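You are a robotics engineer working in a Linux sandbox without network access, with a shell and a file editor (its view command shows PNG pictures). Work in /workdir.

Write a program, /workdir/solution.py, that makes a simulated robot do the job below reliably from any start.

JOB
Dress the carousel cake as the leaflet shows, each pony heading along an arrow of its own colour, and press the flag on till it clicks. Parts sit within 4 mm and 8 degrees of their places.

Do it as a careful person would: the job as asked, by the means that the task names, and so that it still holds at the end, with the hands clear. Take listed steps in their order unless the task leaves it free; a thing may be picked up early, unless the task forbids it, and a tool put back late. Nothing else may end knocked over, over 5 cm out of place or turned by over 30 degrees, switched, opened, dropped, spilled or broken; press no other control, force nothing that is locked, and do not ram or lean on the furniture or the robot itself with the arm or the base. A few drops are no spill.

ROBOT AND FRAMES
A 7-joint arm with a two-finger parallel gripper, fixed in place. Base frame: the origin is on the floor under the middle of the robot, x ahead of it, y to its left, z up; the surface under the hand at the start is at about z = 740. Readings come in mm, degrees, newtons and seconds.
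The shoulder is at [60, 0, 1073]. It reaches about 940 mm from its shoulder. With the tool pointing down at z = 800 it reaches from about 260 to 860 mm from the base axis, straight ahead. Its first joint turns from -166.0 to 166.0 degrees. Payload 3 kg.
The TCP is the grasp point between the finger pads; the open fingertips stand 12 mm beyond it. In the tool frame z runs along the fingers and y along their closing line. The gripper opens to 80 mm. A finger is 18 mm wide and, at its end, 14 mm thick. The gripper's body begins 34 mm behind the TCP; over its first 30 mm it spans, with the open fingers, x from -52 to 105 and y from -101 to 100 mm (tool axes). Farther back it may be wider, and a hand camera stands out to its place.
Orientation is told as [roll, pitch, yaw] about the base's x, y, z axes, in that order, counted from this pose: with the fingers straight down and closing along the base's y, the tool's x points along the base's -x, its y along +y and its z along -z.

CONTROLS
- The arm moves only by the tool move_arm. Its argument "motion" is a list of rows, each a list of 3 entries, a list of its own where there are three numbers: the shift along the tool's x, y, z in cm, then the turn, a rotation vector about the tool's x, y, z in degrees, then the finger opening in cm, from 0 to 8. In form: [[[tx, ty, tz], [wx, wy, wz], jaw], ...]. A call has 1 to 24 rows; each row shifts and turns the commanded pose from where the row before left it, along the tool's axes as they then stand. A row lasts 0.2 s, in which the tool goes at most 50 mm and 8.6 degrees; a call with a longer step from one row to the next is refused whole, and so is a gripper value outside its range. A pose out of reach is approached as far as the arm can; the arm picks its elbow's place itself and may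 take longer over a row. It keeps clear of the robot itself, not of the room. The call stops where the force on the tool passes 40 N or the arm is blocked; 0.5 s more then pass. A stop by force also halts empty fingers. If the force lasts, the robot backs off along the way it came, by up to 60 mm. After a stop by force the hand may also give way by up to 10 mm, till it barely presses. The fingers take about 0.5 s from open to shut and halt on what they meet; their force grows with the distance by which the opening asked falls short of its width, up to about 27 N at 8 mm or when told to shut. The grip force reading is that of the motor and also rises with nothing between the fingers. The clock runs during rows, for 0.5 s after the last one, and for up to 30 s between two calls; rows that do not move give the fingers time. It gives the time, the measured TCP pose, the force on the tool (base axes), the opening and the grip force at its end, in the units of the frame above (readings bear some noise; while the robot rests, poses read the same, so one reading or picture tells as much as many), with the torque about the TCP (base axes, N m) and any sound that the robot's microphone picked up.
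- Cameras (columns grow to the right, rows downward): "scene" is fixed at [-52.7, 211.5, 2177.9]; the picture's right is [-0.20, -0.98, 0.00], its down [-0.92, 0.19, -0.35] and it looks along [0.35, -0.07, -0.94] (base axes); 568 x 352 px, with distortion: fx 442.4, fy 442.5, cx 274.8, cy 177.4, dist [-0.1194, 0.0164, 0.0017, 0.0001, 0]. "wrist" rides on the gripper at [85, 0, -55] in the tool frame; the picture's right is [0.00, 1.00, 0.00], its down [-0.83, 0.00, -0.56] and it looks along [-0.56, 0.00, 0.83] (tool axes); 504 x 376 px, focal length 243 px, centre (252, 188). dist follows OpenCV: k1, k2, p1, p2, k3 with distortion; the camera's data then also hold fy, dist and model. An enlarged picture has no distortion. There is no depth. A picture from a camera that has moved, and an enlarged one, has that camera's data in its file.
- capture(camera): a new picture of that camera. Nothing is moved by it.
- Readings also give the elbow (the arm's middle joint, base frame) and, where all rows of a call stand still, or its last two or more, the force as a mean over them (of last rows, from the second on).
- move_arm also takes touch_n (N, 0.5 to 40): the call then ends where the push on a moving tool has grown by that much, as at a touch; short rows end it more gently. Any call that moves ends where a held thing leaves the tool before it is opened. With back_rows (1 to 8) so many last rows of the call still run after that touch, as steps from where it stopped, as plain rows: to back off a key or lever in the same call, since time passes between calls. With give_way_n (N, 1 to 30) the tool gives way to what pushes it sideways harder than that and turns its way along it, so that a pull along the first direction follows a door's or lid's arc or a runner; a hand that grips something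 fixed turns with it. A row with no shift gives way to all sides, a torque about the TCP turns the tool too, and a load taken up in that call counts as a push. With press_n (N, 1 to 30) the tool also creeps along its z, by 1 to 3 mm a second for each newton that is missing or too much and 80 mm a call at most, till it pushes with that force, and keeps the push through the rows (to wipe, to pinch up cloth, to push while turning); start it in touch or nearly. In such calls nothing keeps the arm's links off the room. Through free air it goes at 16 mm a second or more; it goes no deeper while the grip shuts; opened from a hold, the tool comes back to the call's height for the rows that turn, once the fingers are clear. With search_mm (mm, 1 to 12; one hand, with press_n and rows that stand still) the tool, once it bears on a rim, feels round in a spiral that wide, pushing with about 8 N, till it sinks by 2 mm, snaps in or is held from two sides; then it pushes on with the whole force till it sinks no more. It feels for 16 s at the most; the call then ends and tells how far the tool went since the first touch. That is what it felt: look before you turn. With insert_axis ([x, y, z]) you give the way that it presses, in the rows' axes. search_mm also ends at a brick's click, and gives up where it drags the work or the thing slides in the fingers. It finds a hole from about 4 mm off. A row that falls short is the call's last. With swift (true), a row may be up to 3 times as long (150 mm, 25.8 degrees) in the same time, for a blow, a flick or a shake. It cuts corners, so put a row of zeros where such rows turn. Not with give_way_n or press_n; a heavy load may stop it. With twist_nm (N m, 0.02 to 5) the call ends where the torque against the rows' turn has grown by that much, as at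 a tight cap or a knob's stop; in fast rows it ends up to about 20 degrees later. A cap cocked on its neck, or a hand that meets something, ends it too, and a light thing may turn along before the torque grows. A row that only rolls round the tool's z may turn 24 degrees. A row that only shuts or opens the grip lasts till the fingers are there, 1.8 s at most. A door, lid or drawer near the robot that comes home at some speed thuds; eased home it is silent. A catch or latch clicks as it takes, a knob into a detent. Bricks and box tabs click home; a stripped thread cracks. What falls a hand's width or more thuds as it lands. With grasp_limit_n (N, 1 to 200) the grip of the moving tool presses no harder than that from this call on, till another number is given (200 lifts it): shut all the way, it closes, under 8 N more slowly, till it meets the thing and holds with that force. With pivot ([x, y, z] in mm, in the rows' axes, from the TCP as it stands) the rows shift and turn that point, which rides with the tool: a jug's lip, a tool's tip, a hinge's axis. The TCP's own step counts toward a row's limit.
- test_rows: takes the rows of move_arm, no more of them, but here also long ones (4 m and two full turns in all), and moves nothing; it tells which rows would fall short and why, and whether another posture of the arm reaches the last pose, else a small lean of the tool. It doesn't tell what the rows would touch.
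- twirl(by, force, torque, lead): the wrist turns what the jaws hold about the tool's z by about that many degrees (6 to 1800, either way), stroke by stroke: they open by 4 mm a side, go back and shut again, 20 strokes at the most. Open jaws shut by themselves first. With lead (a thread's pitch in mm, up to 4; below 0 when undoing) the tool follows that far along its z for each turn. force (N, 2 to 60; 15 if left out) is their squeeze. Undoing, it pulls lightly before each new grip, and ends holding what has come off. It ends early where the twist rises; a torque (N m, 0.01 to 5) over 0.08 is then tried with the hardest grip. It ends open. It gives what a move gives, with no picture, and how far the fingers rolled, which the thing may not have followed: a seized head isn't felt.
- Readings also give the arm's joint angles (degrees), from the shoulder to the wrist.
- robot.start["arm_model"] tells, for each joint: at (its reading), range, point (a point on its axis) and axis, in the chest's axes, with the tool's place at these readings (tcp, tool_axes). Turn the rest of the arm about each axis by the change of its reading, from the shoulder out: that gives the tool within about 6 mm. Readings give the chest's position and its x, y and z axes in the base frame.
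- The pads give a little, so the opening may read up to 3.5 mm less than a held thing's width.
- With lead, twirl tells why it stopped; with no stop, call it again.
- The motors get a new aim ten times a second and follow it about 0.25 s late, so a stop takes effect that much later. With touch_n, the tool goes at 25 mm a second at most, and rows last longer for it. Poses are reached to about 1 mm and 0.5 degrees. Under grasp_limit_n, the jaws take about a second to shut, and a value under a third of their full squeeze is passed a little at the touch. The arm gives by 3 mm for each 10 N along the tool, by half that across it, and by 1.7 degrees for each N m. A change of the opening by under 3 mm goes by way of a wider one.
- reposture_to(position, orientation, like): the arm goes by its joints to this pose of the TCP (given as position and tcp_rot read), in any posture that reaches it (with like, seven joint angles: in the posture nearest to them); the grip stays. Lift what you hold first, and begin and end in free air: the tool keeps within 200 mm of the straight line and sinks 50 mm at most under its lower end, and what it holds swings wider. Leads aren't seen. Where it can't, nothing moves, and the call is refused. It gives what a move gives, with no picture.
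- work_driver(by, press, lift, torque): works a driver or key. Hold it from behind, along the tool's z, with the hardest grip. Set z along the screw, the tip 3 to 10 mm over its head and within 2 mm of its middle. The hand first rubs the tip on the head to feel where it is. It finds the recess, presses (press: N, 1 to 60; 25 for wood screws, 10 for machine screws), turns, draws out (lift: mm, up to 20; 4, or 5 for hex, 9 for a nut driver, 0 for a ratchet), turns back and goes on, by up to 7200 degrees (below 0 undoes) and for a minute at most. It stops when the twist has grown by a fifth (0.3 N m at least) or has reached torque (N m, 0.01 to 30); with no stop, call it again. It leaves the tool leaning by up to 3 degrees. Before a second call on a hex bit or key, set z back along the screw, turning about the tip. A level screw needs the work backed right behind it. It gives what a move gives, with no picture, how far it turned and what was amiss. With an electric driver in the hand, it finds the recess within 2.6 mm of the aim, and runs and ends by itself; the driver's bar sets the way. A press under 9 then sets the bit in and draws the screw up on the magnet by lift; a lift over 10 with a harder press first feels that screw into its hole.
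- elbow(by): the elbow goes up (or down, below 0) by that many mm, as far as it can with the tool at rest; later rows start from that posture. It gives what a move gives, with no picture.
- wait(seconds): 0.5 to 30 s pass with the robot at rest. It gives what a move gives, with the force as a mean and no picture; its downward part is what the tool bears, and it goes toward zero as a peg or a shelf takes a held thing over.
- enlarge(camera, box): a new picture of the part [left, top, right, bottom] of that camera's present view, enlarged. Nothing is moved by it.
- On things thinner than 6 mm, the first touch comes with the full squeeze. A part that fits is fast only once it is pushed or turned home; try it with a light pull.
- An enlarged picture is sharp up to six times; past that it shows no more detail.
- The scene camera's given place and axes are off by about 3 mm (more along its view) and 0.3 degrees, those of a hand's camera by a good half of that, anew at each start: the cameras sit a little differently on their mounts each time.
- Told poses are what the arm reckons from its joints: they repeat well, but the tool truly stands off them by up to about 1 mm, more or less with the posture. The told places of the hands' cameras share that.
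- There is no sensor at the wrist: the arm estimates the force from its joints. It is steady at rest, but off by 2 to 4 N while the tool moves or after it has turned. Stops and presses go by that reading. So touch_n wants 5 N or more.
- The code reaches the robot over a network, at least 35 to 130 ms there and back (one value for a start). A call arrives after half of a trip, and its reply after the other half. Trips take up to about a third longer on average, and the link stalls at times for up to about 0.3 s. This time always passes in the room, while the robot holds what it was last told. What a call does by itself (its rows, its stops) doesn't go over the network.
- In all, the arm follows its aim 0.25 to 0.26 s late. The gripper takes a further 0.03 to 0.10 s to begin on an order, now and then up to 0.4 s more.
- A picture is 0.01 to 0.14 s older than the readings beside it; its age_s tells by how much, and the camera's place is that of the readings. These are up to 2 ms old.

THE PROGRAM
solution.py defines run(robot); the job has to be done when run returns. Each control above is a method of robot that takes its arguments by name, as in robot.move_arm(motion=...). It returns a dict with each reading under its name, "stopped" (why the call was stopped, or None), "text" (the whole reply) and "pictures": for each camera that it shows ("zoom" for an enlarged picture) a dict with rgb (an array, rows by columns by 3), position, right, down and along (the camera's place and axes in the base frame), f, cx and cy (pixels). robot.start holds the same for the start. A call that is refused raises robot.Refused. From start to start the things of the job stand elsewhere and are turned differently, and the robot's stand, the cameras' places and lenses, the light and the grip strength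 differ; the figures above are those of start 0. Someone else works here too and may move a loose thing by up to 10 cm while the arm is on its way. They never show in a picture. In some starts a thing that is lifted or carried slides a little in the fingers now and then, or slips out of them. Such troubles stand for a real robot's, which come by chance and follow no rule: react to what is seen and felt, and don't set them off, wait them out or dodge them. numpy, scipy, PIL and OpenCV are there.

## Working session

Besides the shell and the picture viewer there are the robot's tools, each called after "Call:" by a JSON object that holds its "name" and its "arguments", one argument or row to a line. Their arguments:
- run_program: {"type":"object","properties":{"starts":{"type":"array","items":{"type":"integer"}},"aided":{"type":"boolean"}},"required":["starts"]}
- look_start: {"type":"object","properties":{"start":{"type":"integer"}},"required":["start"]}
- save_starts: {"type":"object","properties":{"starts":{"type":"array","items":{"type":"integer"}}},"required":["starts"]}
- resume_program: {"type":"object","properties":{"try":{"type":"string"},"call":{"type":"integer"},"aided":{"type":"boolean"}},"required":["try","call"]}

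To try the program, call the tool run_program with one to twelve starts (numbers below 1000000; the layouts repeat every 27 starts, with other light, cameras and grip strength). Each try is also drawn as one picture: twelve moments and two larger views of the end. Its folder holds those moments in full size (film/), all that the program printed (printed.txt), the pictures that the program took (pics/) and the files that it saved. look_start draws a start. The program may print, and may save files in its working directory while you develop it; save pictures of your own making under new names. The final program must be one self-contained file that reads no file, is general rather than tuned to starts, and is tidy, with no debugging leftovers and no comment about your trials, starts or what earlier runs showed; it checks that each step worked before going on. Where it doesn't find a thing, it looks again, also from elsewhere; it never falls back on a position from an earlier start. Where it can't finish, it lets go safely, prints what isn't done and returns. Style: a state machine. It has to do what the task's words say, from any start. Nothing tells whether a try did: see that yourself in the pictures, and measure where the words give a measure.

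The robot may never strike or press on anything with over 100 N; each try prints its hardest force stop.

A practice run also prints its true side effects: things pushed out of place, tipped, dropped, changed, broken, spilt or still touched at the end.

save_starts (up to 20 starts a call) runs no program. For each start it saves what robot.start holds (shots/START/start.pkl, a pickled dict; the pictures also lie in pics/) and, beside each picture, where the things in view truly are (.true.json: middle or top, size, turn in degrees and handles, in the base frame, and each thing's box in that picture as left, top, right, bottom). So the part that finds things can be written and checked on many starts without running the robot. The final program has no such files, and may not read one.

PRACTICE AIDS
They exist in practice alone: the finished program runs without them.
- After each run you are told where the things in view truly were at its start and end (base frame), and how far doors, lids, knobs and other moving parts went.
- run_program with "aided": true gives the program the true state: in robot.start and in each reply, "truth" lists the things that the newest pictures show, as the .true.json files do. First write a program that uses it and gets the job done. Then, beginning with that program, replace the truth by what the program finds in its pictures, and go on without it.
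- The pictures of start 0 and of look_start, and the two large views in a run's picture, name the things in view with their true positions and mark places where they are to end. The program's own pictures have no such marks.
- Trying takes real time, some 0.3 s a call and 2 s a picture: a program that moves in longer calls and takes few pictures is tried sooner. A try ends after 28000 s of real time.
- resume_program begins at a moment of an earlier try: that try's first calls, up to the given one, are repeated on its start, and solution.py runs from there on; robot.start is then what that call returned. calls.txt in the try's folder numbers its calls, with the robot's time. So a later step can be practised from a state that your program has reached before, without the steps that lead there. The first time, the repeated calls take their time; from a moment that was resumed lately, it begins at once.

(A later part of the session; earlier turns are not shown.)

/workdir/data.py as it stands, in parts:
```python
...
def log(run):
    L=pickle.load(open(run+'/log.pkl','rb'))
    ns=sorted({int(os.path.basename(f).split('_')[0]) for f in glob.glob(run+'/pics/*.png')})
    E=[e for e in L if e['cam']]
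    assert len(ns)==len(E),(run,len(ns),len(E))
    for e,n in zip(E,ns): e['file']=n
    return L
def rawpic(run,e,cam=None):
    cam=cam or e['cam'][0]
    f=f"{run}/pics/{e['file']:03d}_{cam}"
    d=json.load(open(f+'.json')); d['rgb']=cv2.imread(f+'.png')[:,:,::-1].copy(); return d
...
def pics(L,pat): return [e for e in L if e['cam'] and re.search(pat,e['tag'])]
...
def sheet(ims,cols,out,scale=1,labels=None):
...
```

```bash
cd /workdir; cat src/c_arm.py src/d1_pictures.py src/e1_transfers.py
```

```text
# ----------------------------------------------------------------------------------------------
# Moving the arm
# ----------------------------------------------------------------------------------------------
class Trouble(Exception):
    """A step did not work out."""


class Dropped(Trouble):
    """The held part has left the fingers."""


class Arm:
    """Moves the tool and keeps track of the pose that it was last told to hold."""

    def __init__(self, robot, planner):
        self.robot, self.planner = robot, planner
        self.reading = robot.start
        self.aim = self.tool
        self.jaw = min(self.opening, 80.0)
        self.load = None
        self.held_width = None

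    @property
    def tool(self):
        roll, pitch, yaw = self.reading['tcp_rot']
        return tool_pose(self.reading['position'], yaw, pitch, roll)

    @property
    def joints(self):
        return np.array(self.reading['joint angles'], float)

    @property
    def opening(self):
        return self.reading['opening']

    def heard(self, *sounds):
        return any(sound in str(self.reading.get('heard')) for sound in sounds)

    def _take(self, reading):
        """Keeps a reply and tells whether the call ran to its end."""
        self.reading = reading
        if self.held_width is not None and self.opening < 0.4 * self.held_width:
            self.aim, self.load, self.held_width = self.tool, None, None
            raise Dropped('the part slipped out of the fingers')
        return not reading['stopped']

    def move(self, goal, step=40.0, rest=0, **options):
        """Goes straight to a pose; False if the call was stopped on the way."""
        start = self.aim
        shift = place_of(goal) - place_of(start)
        turn = rotation_vector(start[:3, :3].T @ goal[:3, :3])
        count = int(max(1, np.ceil(np.linalg.norm(shift) / step), np.ceil(np.linalg.norm(turn) / 7)))
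        rows = [[(shift @ start[:3, :3] @ rotation(turn * index / count) / count / 10).tolist(),
                 (turn / count).tolist(), self.jaw / 10] for index in range(count)]
        rows += [[[0, 0, 0], [0, 0, 0], self.jaw / 10]] * rest
        self.aim = np.array(goal)
        for first in range(0, len(rows), 24):
            if not self._take(self.robot.move_arm(motion=rows[first:first + 24], **options)):
                way = unit(shift)
                got = (place_of(self.tool) - place_of(start)) @ way
                self.aim = shifted(goal, way * got - shift)
                if np.linalg.norm(turn) > 2 or np.linalg.norm(place_of(self.aim) - place_of(self.tool)) > 4:
                    self.aim = self.tool
                return False
        return True

    def move_freely(self, goal, step=40.0):
        if not self.move(goal, step):
            raise Trouble(f'the arm was stopped: {self.reading["stopped"]}')

    def corrected(self, goal, point=(0, 0, 0)):
        """The pose to ask for so that a point riding with the tool gets to where it is in the goal pose."""
        point = np.array([point], float)
        miss = (transform(self.aim, point) - transform(self.tool, point))[0]
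        return shifted(goal, np.clip(miss, -3, 3))

    def set_jaw(self, opening):
        self.jaw = float(opening)
        self._take(self.robot.move_arm(motion=[[[0, 0, 0], [0, 0, 0], self.jaw / 10]] * 2))

    def release(self, opening):
        self.load = self.held_width = None
        self.set_jaw(opening)

    def repose(self, joints):
        """Goes by the joints to a posture, in legs short enough to stay on the checked way."""
        start = self.joints
        count = int(np.abs((joints - start) / [35, 35, 45, 35, 60, 45, 100]).max()) + 1
        for share in np.arange(1, count + 1) / count:
            posture = start + share * (joints - start)
            self.aim = self.planner.kinematics.tool(posture)[0]
            angles = Rotation.from_matrix(self.aim[:3, :3] @ TOOL_DOWN).as_euler('xyz', degrees=True)
            try:
                arrived = self._take(self.robot.reposture_to(
                    position=place_of(self.aim).tolist(), orientation=angles.tolist(), like=posture.tolist()))
            except self.robot.Refused as refusal:
                self.aim = self.tool
                raise Trouble(f'the move was refused: {refusal}')
            if not arrived:
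                self.aim = self.tool
                raise Trouble(f'the arm was stopped: {self.reading["stopped"]}')

    def travel(self, joints):
        way = self.planner.route(self.joints, joints, max(self.opening, self.jaw), self.load)
        if way is None:
            raise Trouble('no clear way for the arm')
        for posture in way:
            if np.abs(posture - self.joints).max() > 0.3:
                self.repose(posture)


# ----------------------------------------------------------------------------------------------
# Pictures
# ----------------------------------------------------------------------------------------------
class Picture:
    """A picture with its camera; the mounting errors, as far as they are known, are shared between pictures."""

    def __init__(self, data, camera, mounting):
        self.rgb, self.camera, self.mounting = data['rgb'], camera, mounting
        axes = np.column_stack([data['right'], data['down'], data['along']])
        self.told = pose(data['position'], Rotation.from_matrix(axes).as_matrix())
        self.focal = np.array([data['f'], data.get('fy', data['f'])], float)
        self.centre = np.array([data['cx'], data['cy']], float)
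        self.distortion = np.array(data['dist'], float) if 'dist' in data else None
        self.size = np.array(self.rgb.shape[1::-1])

    @property
    def frame(self):
        return self.told @ self.mounting[self.camera]

    @property
    def eye(self):
        return place_of(self.frame)

    def project(self, points, frame=None):
        """Pixel coordinates of points; those that the lens cannot see land far outside."""
        frame = self.frame if frame is None else frame
        local = (np.asarray(points, float) - frame[:3, 3]) @ frame[:3, :3]
        plane = local[..., :2] / np.maximum(local[..., 2:], 1e-3)
        square = (plane ** 2).sum(-1, keepdims=True)
        if self.distortion is not None:
            k1, k2, p1, p2, k3 = self.distortion
            plane = (plane * (1 + square * (k1 + square * (k2 + square * k3)) + 2 * (plane @ [p2, p1])[..., None])
                     + square * [p2, p1])
        return np.where((square < 2.0) & (local[..., 2:] > 1), plane * self.focal + self.centre, -1e4)

    def rays(self, pixels):
        plane = (np.asarray(pixels, float).reshape(-1, 2) - self.centre) / self.focal
        if self.distortion is not None:
            plane = cv2.undistortPoints(plane[:, None], np.eye(3), self.distortion)[:, 0]
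        return unit(np.column_stack([plane, np.ones(len(plane))]) @ self.frame[:3, :3].T)

    def on_level(self, pixels, height):
        rays = self.rays(pixels)
        return self.eye + rays * (height - self.eye[2]) / np.minimum(rays[:, 2:], -1e-3)

    def shows(self, pixels, border=1.0):
        return ((pixels > border) & (pixels < self.size - border)).all(-1)


class Cameras:
    """Takes pictures, whole or enlarged round a place."""

    def __init__(self, robot, arm):
        self.robot, self.arm = robot, arm
        self.mounting = {'wrist': np.eye(4), 'scene': np.eye(4)}
        self.first = {name: Picture(data, name, self.mounting) for name, data in robot.start['pictures'].items()}
        self.on_tool = inverse(arm.tool) @ self.first['wrist'].told

    def whole(self, camera='wrist'):
        return Picture(self.robot.capture(camera=camera)['pictures'][camera], camera, self.mounting)

    def enlarged(self, points, camera='wrist'):
        """A picture that just holds these points."""
        lens = self.first[camera]
        pixels = lens.project(points, self.arm.tool @ self.on_tool if camera == 'wrist' else None)
        pixels = np.clip(pixels, 0, lens.size)
        low, high = pixels.min(0), pixels.max(0)
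        half = lens.size * np.clip(((high - low + 8) / lens.size).max(), 1 / 6, 1) / 2
        if half[0] > 0.45 * lens.size[0]:
            return self.whole(camera)
        middle = np.clip((low + high) / 2, half, lens.size - half)
        box = [int(round(value)) for value in (*(middle - half), *(middle + half))]
        return Picture(self.robot.enlarge(camera=camera, box=box)['pictures']['zoom'], camera, self.mounting)

    def viewing_pose(self, target, distance, yaw, pitch):
        """The tool pose from which the hand's camera looks at a target."""
        tool = tool_pose((0, 0, 0), yaw, pitch)
        camera = tool @ self.on_tool
        return shifted(tool, target - camera[:3, 2] * distance - place_of(camera))


# ----------------------------------------------------------------------------------------------
# How each part is taken and set down
# ----------------------------------------------------------------------------------------------
def grip(x, z, yaw, pitch, penalty=0.0):
    """A pose of the tool in a part's frame, with the cost of using it."""
    return tool_pose((x, 0, z), yaw, pitch), penalty


class Handling:
    """Grips of a kind of part, its width between the pads, the opening round it and the lifts at both ends."""

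    def __init__(self, grips, width, opening, lifts, spins=(0,)):
        self.grips, self.width, self.opening, self.lifts, self.spins = grips, width, opening, lifts, spins


ALL_ROUND = tuple(range(0, 360, 30))
HANDLING = {
    'pole': Handling([grip(0, 198, 0, 0)], 8, 30, (110, 75), ALL_ROUND),
    'stick': Handling([grip(0, 123, 0, 0), grip(0, 123, 0, -15, 8)], 10, 30, (160, 150), ALL_ROUND),
    'pony': Handling([grip(-17, 43, 180, 27), grip(16, 47, 0, 27), grip(-19, 42, 180, 21, 3), grip(18, 47, 0, 22, 3)],
                     8, 22, (160, 190)),
    'canopy': Handling([grip(0, 72, 0, 0)], 26, 52, (215, 110), ALL_ROUND),
    'bead': Handling([grip(0, 15, 0, 0)] + [grip(0, 17, 0, pitch, abs(pitch) / 6) for pitch in (15, -15, 30, -30, 45)],
                     25, 44, (120, 80), tuple(range(0, 360, 15))),
    'flag': Handling([grip(0, 40, yaw + skew, pitch, abs(pitch) / 6 + abs(skew) / 10) for yaw in (0, 180)
                      for skew in (0, 20, -20) for pitch in (0, 15, -15, 30, -30)], 4, 24, (120, 70)),
}
RELAY_GRIPS = [grip(x, z, yaw, pitch, 3) for x, z in ((-14, 40), (14, 46)) for yaw in (0, 180) for pitch in (-16, 0, 16)]


class Part:
    def __init__(self, name, kind, frame, colour=None):
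        self.name, self.kind, self.frame, self.colour = name, kind, frame, colour


class Transfer:
    """A way to take a part from where it is to a seat, with one grip."""

    def __init__(self, part, seat, grip_pose, pick, place, cost):
        self.part, self.seat, self.grip, self.pick, self.place, self.cost = part, seat, grip_pose, pick, place, cost


def ways_to(planner, part, frames, grips, lift, ignore):
    """For each grip, the approaches to the part as it would stand in any of these frames."""
    goals = [frame @ tool for frame in frames for tool, _ in grips]
    found = planner.approaches(goals, lift, HANDLING[part.kind].opening, ignore)
    return [[way for way in found if way.index % len(grips) == index] for index in range(len(grips))]


def best_transfer(planner, part, seats, grips=None, ignore=()):
    """The cheapest transfer of a part to any of the seats, given as (frame, penalty), or None."""
    handling = HANDLING[part.kind]
    grips = grips or handling.grips
    ignore = [part.name, *ignore]
    picks = ways_to(planner, part, [part.frame @ upright((0, 0, 0), spin) for spin in handling.spins], grips,
                    handling.lifts[0], ignore)
    usable = [index for index, ways in enumerate(picks) if ways]
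    if not usable:
        return None
    grips, picks = [grips[index] for index in usable], [picks[index] for index in usable]
    places = ways_to(planner, part, [frame for frame, _ in seats], grips, handling.lifts[1], ignore)
    best = None
    for (tool, penalty), pick_ways, place_ways in zip(grips, picks, places):
        for pick, place in itertools.product(pick_ways, place_ways):
            seat, seat_penalty = seats[place.index // len(grips)]
            cost = pick.cost + place.cost + penalty + seat_penalty + np.abs(pick.hover - place.hover).max() / 60
            if best is None or cost < best.cost:
                best = Transfer(part, seat, tool, pick, place, cost)
    return best


def spun(frame, spins, penalty=0.0):
    return [(frame @ upright((0, 0, 0), spin), penalty) for spin in spins]


ARROW_COLOURS = ('blue', 'yellow', 'pink') * 2


def pony_seat(cake, index):
    return cake @ upright(heading(60.0 * index) * RING_RADIUS + UP * (CAKE_HEIGHT - TAB_DEPTH), 60 * index + 90)


def stick_seat(cake, index):
    return cake @ pose(heading(60.0 * index + 30) * RING_RADIUS + UP * (CAKE_HEIGHT - HOLE_DEPTH))


def axis_seat(cake, kind):
    """Where the parts on the cake's axis belong."""
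    pole = CAKE_HEIGHT - HOLE_DEPTH
    bead = pole + POLE_LENGTH - 32
    height = {'pole': pole, 'canopy': bead - CANOPY_HEIGHT, 'bead': bead, 'flag': bead + BEAD_HEIGHT}[kind]
    return cake @ upright(UP * height, -90)


def pony_transfer(planner, cake, ponies, free_arrows, free_slots):
    """The next move of a pony: onto an arrow of its colour, or else into a rack slot from which it can get there."""
    def onto(pony, arrows, ignore=()):
        return best_transfer(planner, pony, [(pony_seat(cake, index), 0.0) for index in arrows], ignore=ignore)

    def cost_of(transfer):
        return 60.0 if transfer is None else transfer.cost

    names, share = [pony.name for pony in ponies], {}
    for colour in sorted({pony.colour for pony in ponies}):
        herd = [pony for pony in ponies if pony.colour == colour]
        arrows = [index for index in free_arrows if ARROW_COLOURS[index] == colour]
        costs = {(pony, index): cost_of(onto(pony, [index], names)) for pony in herd for index in arrows}
        pairings = [list(zip(order, places)) for order in itertools.permutations(herd)
                    for places in itertools.permutations(arrows)]
        share.update(min(pairings, key=lambda pairs: sum(costs[pair] for pair in pairs)))
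    direct = min((onto(pony, [index]) for pony, index in share.items()), key=cost_of, default=None)
    if direct is not None:
        return direct
    best = None
    for (pony, index), slot, spin in itertools.product(share.items(), free_slots, (0, 180)):
        seat = slot @ upright((0, 0, 0), spin)
        onward = onto(Part(pony.name, 'pony', seat), [index])
        relay = onward and best_transfer(planner, pony, [(seat, onward.cost)], HANDLING['pony'].grips + RELAY_GRIPS)
        if relay and (best is None or relay.cost < best.cost):
            best = relay
    return best


def finishing_transfer(planner, cake, part):
    """The transfer of the pole, canopy, bead or flag to the cake's axis, turned as the leaflet shows if it can be."""
    seat = axis_seat(cake, part.kind)
    if part.kind == 'flag':
        seats = spun(seat, [0]) + spun(seat, [60, 120, 180, 240, 300], 15.0)
    else:
        seats = spun(seat, range(0, 360, 60 if part.kind == 'canopy' else 30))
    return best_transfer(planner, part, seats, ignore=['pole'] if part.kind == 'canopy' else [])


def parking_transfer(planner, cake, part, stays):
    """A move to open board for a small part that the built carousel would put out of reach, or None.

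    stays names the things that will still be where they are when the part's turn comes.
    """
    later = planner.imagining({name: planner.things[name] for name in stays if name in planner.things})
    for kind in ('pole', 'canopy'):
        later.put(kind, kind, axis_seat(cake, kind))
    for index in range(6):
        later.put(f'pony {index}', 'pony', pony_seat(cake, index))
        later.put(f'stick {index}', 'stick', stick_seat(cake, index))

    def cost_later(frame):
        transfer = finishing_transfer(later, cake, Part(part.name, part.kind, frame))
        return np.inf if transfer is None else transfer.cost

    limit = cost_later(part.frame)
    if limit < 13:
        return None
    spots = transform(planner.board, np.array([(x, y, 0.0) for x in range(-110, 91, 25) for y in range(-410, -209, 25)]))
    room = ball_gap(balls(spots + UP * 10, 0)[:, None], planner.obstacles([part.name]))
    open_spots = (room > 42) & (np.linalg.norm(spots - place_of(cake), axis=1) > 235)
    comfort = np.minimum(room, 70) - 0.2 * np.abs(np.linalg.norm(spots[:, :2], axis=1) - 520)
    chosen = spots[open_spots][np.argsort(-comfort[open_spots])[:3]]
    seats = [(upright(spot, yaw), 0.0) for spot in chosen for yaw in range(0, 360, 45)]
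    if part.kind == 'flag':
        seats = [(seat, cost_later(seat) / 2) for seat, _ in seats]
    transfer = best_transfer(planner, part, seats) if seats else None
    return transfer if transfer and transfer.cost < limit + 4 else None
```

```bash
cd /workdir; cat aided1.py dev_log.py data.py lg.py off1.py
```

```text
KINDS = ('pony', 'stick', 'pole', 'canopy', 'bead', 'flag', 'cake')
def truth_frame(t):
    p = np.array([t['centre'][0], t['centre'][1], t['foot_top_z'][0]], float)
    if 'flag' in t['name']: p -= 15 * heading(float(t['yaw']))
    return upright(p, t['yaw'])
def kind_of(t): return [k for k in KINDS if k in t['name']][0]

class Job:
    def __init__(s, robot):
        s.r = robot; s.pl = Planner(robot.start); s.arm = Arm(robot, s.pl); s.cam = Cameras(robot, s.arm); s.parts = []
    def tag(s, t): s.r.tag = t
    def seen(s): return [t for t in s.r.last.get('truth', []) if any(k in t['name'] for k in KINDS)]
    def note(s, T):
        for t in T:
            if not any(k in t['name'] for k in KINDS) or 'board' in t['name']: continue
            k, f = kind_of(t), truth_frame(t)
            same = [p for p in s.parts if p.kind == k and (k not in ('pony', 'stick') or np.linalg.norm(place_of(p.frame) - place_of(f)) < 20)]
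            if not same:
                same = [Part(f'{k}{len(s.parts)}' if k in ('pony', 'stick') else k, k, f, t['name'].split()[0])]; s.parts += same
            same[0].frame = f; s.pl.put(same[0].name, k, f)
    def of(s, k): return [p for p in s.parts if p.kind == k]
    def view(s, target, dist, yaw, pitch):
        opts = [(dy, dp) for dy in (0, 20, -20, 45, -45, 90, -90) for dp in (0, -15, 15, -30)]
        ways = s.pl.approaches([s.cam.viewing_pose(target, dist, yaw + dy, pitch + dp) for dy, dp in opts], 0, s.arm.jaw, least=25)
        if not ways: print('NO VIEW', s.r.tag); return False
        w = min(ways, key=lambda w: w.cost + abs(opts[w.index][0]) / 4 + abs(opts[w.index][1]) / 3)
        s.arm.travel(w.hover); return True
    def near(s, kind, f):
        T = [t for t in s.seen() if kind in t['name']]
        if not T: return None
        return min(T, key=lambda t: np.linalg.norm(place_of(truth_frame(t)) - place_of(f)))
    def shot(s, tag, part, frame, extra=None, margin=12):
        s.tag(f'{part.name}:{tag}'); sh = placed(frame, SHAPES[part.kind])
        pts = np.vstack([sh[:, :3] + d * (sh[:, 3:] + margin) for d in np.vstack([np.eye(3), -np.eye(3)])] + ([] if extra is None else [extra]))
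        s.r.extra = dict(part=part.name, kind=part.kind, colour=part.colour, frame=frame, cake=s.cake)
        s.cam.enlarged(pts); t = s.near(part.kind, frame)
        if t is None: print('   not in view'); return None
        mid = transform(frame, np.array([[15. if part.kind == 'flag' else 0, 0, t['size'][2] / 2]]))[0]
        d = (np.array(t['centre']) - mid)
        print('   truth', t['centre'], 'yaw', t['yaw'], 'tilt', t['tilt'], t['foot_top_z'], 'off(tool axes)', np.round(d @ s.arm.tool[:3, :3], 1), 'OFF!' if np.linalg.norm(d) > 2.6 or t['tilt'] > 1 else '')
        return t
    def do(s, tr):
        arm, p = s.arm, tr.part; h = HANDLING[p.kind]
        print(f'== {p.name} {p.colour} cost {tr.cost:.1f}', np.round(place_of(p.frame)), '->', np.round(place_of(tr.seat)), 'grip', np.round(place_of(tr.grip)), round(180 - tilt_of(tr.grip)))
        s.tag(p.name + ':go'); arm.set_jaw(h.opening); arm.travel(tr.pick.hover)
        goal = tr.pick.goal
        arm.move_freely(shifted(goal, UP * 45))
        t = s.shot('pre', p, p.frame)
        if t is None or np.linalg.norm(place_of(truth_frame(t)) - place_of(p.frame)) > 3:
            print('MOVED!'); arm.move_freely(tr.pick.tools[-1]); s.tag(p.name + ':moved'); s.cam.whole(); t = s.near(p.kind, p.frame)
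            if t is None: s.cam.whole('scene'); t = s.near(p.kind, p.frame)
            print(t); p.frame = truth_frame(t); s.pl.put(p.name, p.kind, p.frame); return False
        s.tag(p.name + ':grasp'); arm.move_freely(arm.corrected(shifted(goal, UP * 12))); arm.move_freely(arm.corrected(goal), 10)
        print('   miss', np.round(place_of(arm.tool) - place_of(goal), 1))
        arm.set_jaw(0); arm.held_width = h.width
        held = inverse(arm.tool) @ p.frame; held[1, 3] = 0; held[:3, :3] = inverse(tr.grip)[:3, :3] @ rotation(UP * 0)
        del s.pl.things[p.name]; arm.load = placed(held, SHAPES[p.kind])
        s.shot('shut', p, arm.tool @ held)
        s.tag(p.name + ':lift'); arm.move_freely(shifted(arm.aim, UP * 30), 10); arm.move_freely(tr.pick.tools[-1])
        s.shot('lifted', p, arm.tool @ held)
        s.tag(p.name + ':carry'); arm.travel(tr.place.hover)
        goal = tr.seat @ inverse(held); tip = place_of(held)
        depth = {'pony': 14, 'stick': 26, 'pole': 26, 'canopy': 60, 'bead': 32, 'flag': 12}[p.kind]
        s.shot('hover', p, arm.tool @ held)
        s.tag(p.name + ':down'); arm.move_freely(arm.corrected(shifted(goal, UP * (depth + 14)), tip))
        print('   miss', np.round(transform(arm.tool, tip[None])[0] - place_of(tr.seat), 1))
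        t = s.shot('above', p, arm.tool @ held, transform(tr.seat, circle(35, depth, 8)))
        if t is not None:
            mid = transform(arm.tool @ held, np.array([[15. if p.kind == 'flag' else 0, 0, t['size'][2] / 2]]))[0]
            d = np.array(t['centre']) - mid
            if np.linalg.norm(d) > 2.0:
                s.tag(p.name + ':slid'); s.cam.enlarged(transform(arm.tool, circle(60, 30, 8)), 'scene')
                held[:3, 3] += d @ arm.tool[:3, :3]; goal = tr.seat @ inverse(held); tip = place_of(held)
        s.tag(p.name + ':insert'); arm.move_freely(arm.corrected(shifted(goal, UP * (depth + 3)), tip), 6)
        print('   miss', np.round(transform(arm.tool, tip[None])[0] - place_of(tr.seat), 1))
        arm.move(arm.corrected(shifted(goal, UP * (-3 if p.kind == 'flag' and tr.seat[2, 3] > 900 else 0.5)), tip), 3, touch_n=12)
        short = arm.tool[2, 3] - goal[2, 3]; print('   miss', np.round(transform(arm.tool, tip[None])[0] - place_of(tr.seat), 1))
        if short > 3:
            print('SHORT', short); s.shot('short', p, arm.tool @ held, transform(tr.seat, circle(35, depth, 8)))
            s.tag(p.name + ':search')
            arm.move(arm.aim, rest=1, press_n=10, search_mm=5, insert_axis=(-UP @ arm.aim[:3, :3]).tolist()); arm.aim = arm.tool
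            print('   miss', np.round(transform(arm.tool, tip[None])[0] - place_of(tr.seat), 1))
        s.tag(p.name + ':release'); arm.release(h.opening)
        p.frame = tr.seat; s.pl.put(p.name, p.kind, tr.seat)
        arm.move_freely(shifted(arm.aim, UP * 45), 15); s.shot('placed', p, tr.seat, margin=25)
        s.tag(p.name + ':away'); arm.move_freely(tr.place.tools[-1])
        return True
    def attempt(s, make):
        for _ in range(3):
            tr = make()
            if tr is None: print('NO TRANSFER'); return None
            try:
                if s.do(tr): return tr
            except Dropped:
                print('DROPPED', s.r.tag, s.arm.reading['text']); p = tr.part
                s.r.wait(seconds=1.5); s.tag(p.name + ':dropped'); s.cam.whole(); s.cam.whole('scene'); print([t for t in s.seen() if p.kind in t['name']])
                s.arm.release(80); s.arm.move_freely(shifted(s.arm.aim, UP * max(0, 1090 - s.arm.aim[2, 3])))
                s.cam.whole(); print([t for t in s.seen() if p.kind in t['name']])
                return tr
    def run(s):
        arm, pl = s.arm, s.pl
        s.note(s.r.start['truth'])
        arm.move_freely(shifted(arm.aim, UP * max(0, 1150 - arm.aim[2, 3])))
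        f = s.of('cake')[0].frame; psi = yaw_of(f) + 90; s.cake = cake = upright(place_of(f), psi)
        s.tag('lookout'); az = np.clip(np.round((bearing(place_of(f)) - 10) / 45) * 45 + 10, -35, 55)
        s.view(heading(az) * 520 + UP * 830, 470, az, 34); s.cam.whole()
        pl.board = cake @ pose((-3, 0, 0)); pl.things['leaflet'] = furniture(pl.board)
        at = lambda x, y, z: transform(cake, np.array([[x, y, z]], float))[0]
        for i, (dy, pitch) in enumerate(((-80, 5), (0, 34), (80, 5))):
            s.tag(f'cake{i}')
            if s.view(at(0, 0, 78), 330, psi + dy, pitch): s.cam.enlarged(transform(cake, circle(100, 78, 12))); s.cam.whole()
        for i, (y, dy, pitch) in enumerate(((280, 0, 0), (300, 25, 20), (-250, -25, 20), (-270, 0, 0))):
            s.tag(f'side{i}')
            if s.view(at(0, y, 40), 370, psi + dy, pitch):
                s.cam.whole(); s.note(s.seen())
                s.cam.enlarged(np.array([at(x, y + b, z) for x in (-110, 110) for b in (-135, 135) for z in (0, 100)])); s.note(s.seen())
        print('FLAG', [(np.round(place_of(p.frame)).tolist(), round(yaw_of(p.frame))) for p in s.of('flag')], len(s.parts))
        pole = s.of('pole')[0]; pl.put('stand', 'stand', upright(place_of(pole.frame), psi))
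        def park():
            for p in s.of('bead') + s.of('flag'):
                mk = lambda: parking_transfer(pl, cake, p, ['leaflet', 'cake', 'stand', 'flag'])
                if mk(): print('PARK'); s.attempt(mk)
        park()
        s.attempt(lambda: finishing_transfer(pl, cake, pole))
        park()
        pon, arrows, slots = s.of('pony'), list(range(6)), []
        while pon:
            was = {p: p.frame for p in pon}
            t = s.attempt(lambda: pony_transfer(pl, cake, pon, arrows, slots))
            if t is None: break
            slots.append(was[t.part]); hit = [i for i in arrows if np.allclose(pony_seat(cake, i), t.seat)]
            if hit: arrows.remove(hit[0])
            else: slots = [f for f in slots if np.linalg.norm(place_of(f) - place_of(t.seat)) > 5]
            if hit or t.part.frame is not t.seat: pon.remove(t.part)
        for i, p in enumerate(s.of('stick')):
            s.attempt(lambda: best_transfer(pl, p, spun(stick_seat(cake, i), ALL_ROUND)))
        for k in ('canopy', 'bead', 'flag'):
            if not s.of(k): print('NO', k); continue
            s.attempt(lambda: finishing_transfer(pl, cake, s.of(k)[0]))
        s.tag('end'); s.cam.whole()

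def run(robot):
    r = Logged(robot)
    try: Job(r).run()
    except Exception: traceback.print_exc()
    r.save()


import pickle, time, traceback
class Logged:
    """Development wrapper: logs every call."""
    def __init__(self, robot):
        self._r, self.start, self.Refused = robot, robot.start, robot.Refused
        self.n, self.tag, self.log, self.truth, self.extra = 0, 'start', [], {}, {}
        self._keep('start', {}, robot.start)
    def _keep(self, name, kw, r):
        self.log.append(dict(n=self.n, tag=self.tag, call=name, kw=kw, extra=dict(self.extra), reply={k: v for k, v in r.items() if k not in ('pictures', 'text')}, notes=self.notes(r), cam=list(r.get('pictures') or {})))
    def notes(self, r):
        skip = ('t', 'position', 'tcp_rot', 'wrist_force', 'ft_torque', 'opening', 'finger_force', 'joint angles', 'elbow', 'chest position', 'chest axes', 'mean force')
        return [l[:110] for l in r['text'].split('\n') if l.split(':')[0] not in skip and not l.startswith('joints allow')]
    def __getattr__(self, name):
        def call(**kw):
            self.n += 1
            r = getattr(self._r, name)(**kw)
            self._keep(name, kw, r); self.last = r
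            if name in ('capture', 'enlarge'):
                print(f'  [{self.n}] pic {self.tag}')
            elif 'position' in r and (r.get('stopped') or self.notes(r) or VERBOSE):
                print(f"  [{self.n}] {name[:4]} {self.tag} t{r['t']} {r['position']} {r['tcp_rot']} F{r['wrist_force']} op{r['opening']} {self.notes(r) or ''}")
            return r
        return call
    def save(self):
        pickle.dump(self.log, open('log.pkl', 'wb'))
VERBOSE = False
import pickle,glob,json,cv2,numpy as np,re,os
from core import *
def runs(pat='01[23]_*'): return sorted(glob.glob('runs/'+pat))
def log(run):
    L=pickle.load(open(run+'/log.pkl','rb'))
    ns=sorted({int(os.path.basename(f).split('_')[0]) for f in glob.glob(run+'/pics/*.png')})
    E=[e for e in L if e['cam']]
    assert len(ns)==len(E),(run,len(ns),len(E))
    for e,n in zip(E,ns): e['file']=n
    return L
def rawpic(run,e,cam=None):
    cam=cam or e['cam'][0]
    f=f"{run}/pics/{e['file']:03d}_{cam}"
    d=json.load(open(f+'.json')); d['rgb']=cv2.imread(f+'.png')[:,:,::-1].copy(); return d
def pic(run,e,mounting=None,cam=None):
    mounting=mounting if mounting is not None else {'wrist':np.eye(4),'scene':np.eye(4)}
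    return Picture(rawpic(run,e,cam),cam or e['kw']['camera'],mounting)
def pics(L,pat): return [e for e in L if e['cam'] and re.search(pat,e['tag'])]
def tool_at(L,e):
    r=[x for x in L if x['n']<=e['n'] and 'position' in x['reply']][-1]['reply']
    return tool_pose(r['position'],r['tcp_rot'][2],r['tcp_rot'][1],r['tcp_rot'][0])
def sheet(ims,cols,out,scale=1,labels=None):
    o=[]
    for i,im in enumerate(ims):
        im=np.ascontiguousarray(im[:,:,::-1]) if im.ndim==3 else cv2.cvtColor(im,cv2.COLOR_GRAY2BGR)
        if scale!=1: im=cv2.resize(im,None,fx=scale,fy=scale,interpolation=cv2.INTER_AREA if scale<1 else cv2.INTER_CUBIC)
        if labels: cv2.putText(im,str(labels[i]),(3,12),0,0.45,(0,255,0),1)
        o.append(im)
    H=max(i.shape[0] for i in o);W=max(i.shape[1] for i in o)
    o=[cv2.copyMakeBorder(i,0,H-i.shape[0]+2,0,W-i.shape[1]+2,0) for i in o]
    while len(o)%cols: o.append(o[0]*0)
    cv2.imwrite(out,np.vstack([np.hstack(o[i:i+cols]) for i in range(0,len(o),cols)]))
def true_cake(L):
    t=[t for t in L[0]['reply']['truth'] if t['name']=='iced cake'][0]
    return upright((t['centre'][0],t['centre'][1],752),t['yaw']+90)
import pickle,numpy as np,sys,re
L=pickle.load(open(f'runs/{sys.argv[1]}/log.pkl','rb'))
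for e in L:
    if re.search(sys.argv[2],e['tag']):
        r=e['reply']
        if 'position' in r and e['call'] not in('capture','enlarge'): print(e['n'],e['call'][:4],e['tag'],r['t'],r['position'],r['tcp_rot'],'F',r['wrist_force'],'op',r['opening'],r['finger_force'],np.round(r['joint angles']).astype(int),e['notes'] or '')
        else: print(e['n'],e['call'],e['tag'])
from core import *
from dev import shot
import time,sys
def world(s):
    d,T,c,psi=shot(s)
    pl=Planner(d); pl.board=upright(c+heading(psi)*-3+UP*752,psi); pl.things['leaflet']=furniture(pl.board)
    cake=upright(c+UP*752,psi); pl.put('cake','cake',cake); P={}
    for i,t in enumerate(T):
        k=[k for k in ('pony','stick','pole','canopy','bead') if k in t['name']]
        if k:
            f=upright([t['centre'][0],t['centre'][1],t['foot_top_z'][0]],t['yaw']); pl.put(f'{k[0]}{i}',k[0],f); P[f'{k[0]}{i}']=(f,t['name'])
    return pl,cake,P,psi
if __name__=='__main__':
  grips=[(x,z,y,p) for x,z,y in ((-16,42,180),(15,47,0)) for p in (24,30,36)]
  G=[tool_pose((x,0,z),y,p) for x,z,y,p in grips]
  for s in range(27):
    t0=time.time()
    pl,cake,P,psi=world(s)
    pole=[k for k in P if 'pole' in k][0]; pl.put(pole,'pole',shifted(cake,UP*52))
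    pon=[k for k in P if 'pony' in k]; line=''
    for k in pon:
        A=pl.approaches([P[k][0]@g for g in G],160,22,ignore=pon); c={a.index:a.cost for a in A}
        line+=' '.join('%2.0f'%c[i] if i in c else ' -' for i in range(len(G)))+'|'
    line+='|'
    for k in range(6):
        f=cake@upright(heading(60.*k)*70+UP*64,60*k+90)
        A=pl.approaches([f@g for g in G],220,18,ignore=pon); c={a.index:a.cost for a in A}
        line+=' '.join('%2.0f'%c[i] if i in c else ' -' for i in range(len(G)))+'|'
    print('%2d'%s,line,'%.0f'%(time.time()-t0))
```

```bash
cd /workdir; cat > /tmp/s1.py <<'E'
import sys; sys.path.insert(0,'/workdir')
from data import *
r='runs/013_start3'; L=log(r)
E=pics(L,'start|lookout|cake|side')
ims=[];lab=[]
for e in E:
    for c in e['cam']:
        ims.append(rawpic(r,e,c)['rgb']); lab.append(e['tag']+' '+c)
print(lab,[i.shape for i in ims])
sheet(ims[:16],4,'/tmp/a.png',0.95,lab)
E
OMP_NUM_THREADS=1 python3 /tmp/s1.py; ls runs/013_start3 runs/013_start3/pics | head -40; cat runs/013_start3/pics/003_zoom.json
```

```text
['start scene', 'start wrist', 'lookout wrist', 'cake0 zoom', 'cake0 wrist', 'cake1 zoom', 'cake1 wrist', 'cake2 zoom', 'cake2 wrist', 'side0 wrist', 'side0 zoom', 'side1 wrist', 'side1 zoom', 'side2 wrist', 'side2 zoom', 'side3 wrist', 'side3 zoom'] [(352, 568, 3), (376, 504, 3), (376, 504, 3), (376, 504, 3), (376, 504, 3), (376, 504, 3), (376, 504, 3), (376, 504, 3), (376, 504, 3), (376, 504, 3), (376, 504, 3), (376, 504, 3), (376, 504, 3), (376, 504, 3), (376, 504, 3), (376, 504, 3), (376, 504, 3)]
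runs/013_start3:
calls.txt
film
film.png
log.pkl
pics
printed.txt
solution.py

runs/013_start3/pics:
000_scene.json
000_scene.png
000_wrist.json
000_wrist.png
004_wrist.json
004_wrist.png
008_zoom.json
008_zoom.png
009_wrist.json
009_wrist.png
011_zoom.json
011_zoom.png
013_wrist.json
013_wrist.png
016_zoom.json
016_zoom.png
017_wrist.json
017_wrist.png
021_wrist.json
021_wrist.png
022_zoom.json
022_zoom.png
024_wrist.json
024_wrist.png
025_zoom.json
025_zoom.png
029_wrist.json
029_wrist.png
030_zoom.json
030_zoom.pngcat: runs/013_start3/pics/003_zoom.json: No such file or directory
```

View /tmp/a.png

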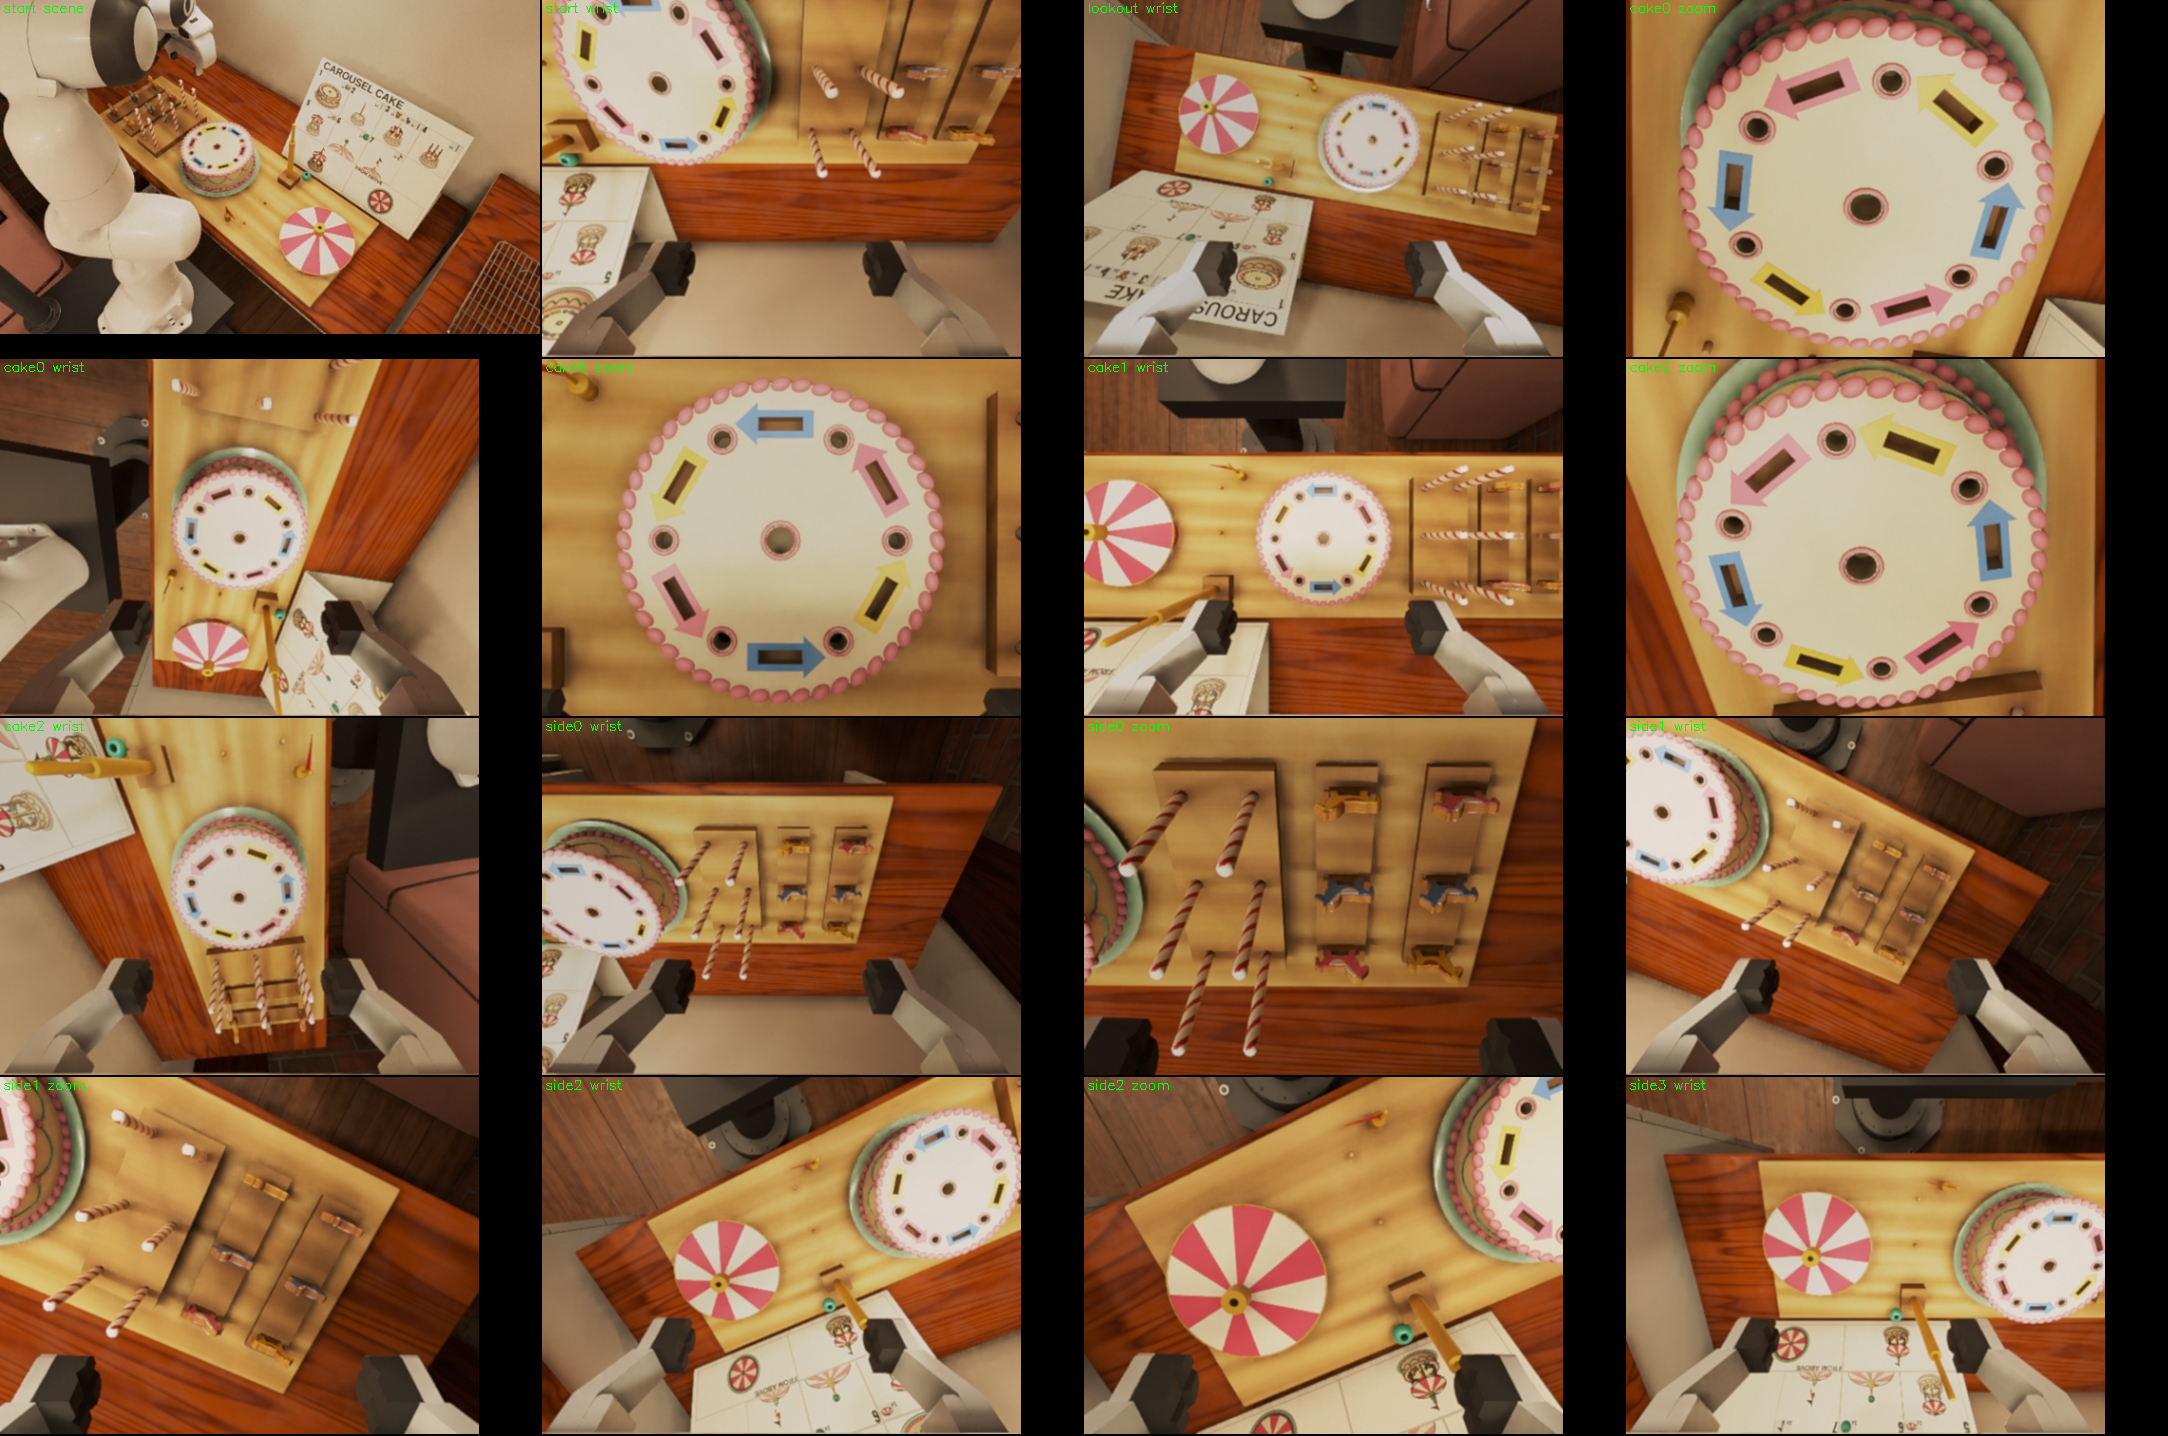

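```bash
cd /workdir; cat > /tmp/s1.py <<'E'
import sys; sys.path.insert(0,'/workdir')
from data import *
r=sys.argv[1]; L=log(r)
ims=[];lab=[]
seen=set()
names=[]
for e in L:
    if ':' in e['tag']:
        n=e['tag'].split(':')[0]; k=re.sub(r'\d','',n)
        if k not in seen: seen.add(k); names.append(n)
for n in names:
  for t in ('pre','lifted','above','placed'):
    E=pics(L,f'^{n}:{t}')
    if E: e=E[-1]; ims.append(rawpic(r,e)['rgb']); lab.append(e['tag'])
    else: ims.append(np.zeros((376,504,3),np.uint8)); lab.append('-')
sheet(ims,4,'/tmp/a.png',0.8,lab)
E
OMP_NUM_THREADS=1 python3 /tmp/s1.py runs/012_start2
```

```text
(no output)
```

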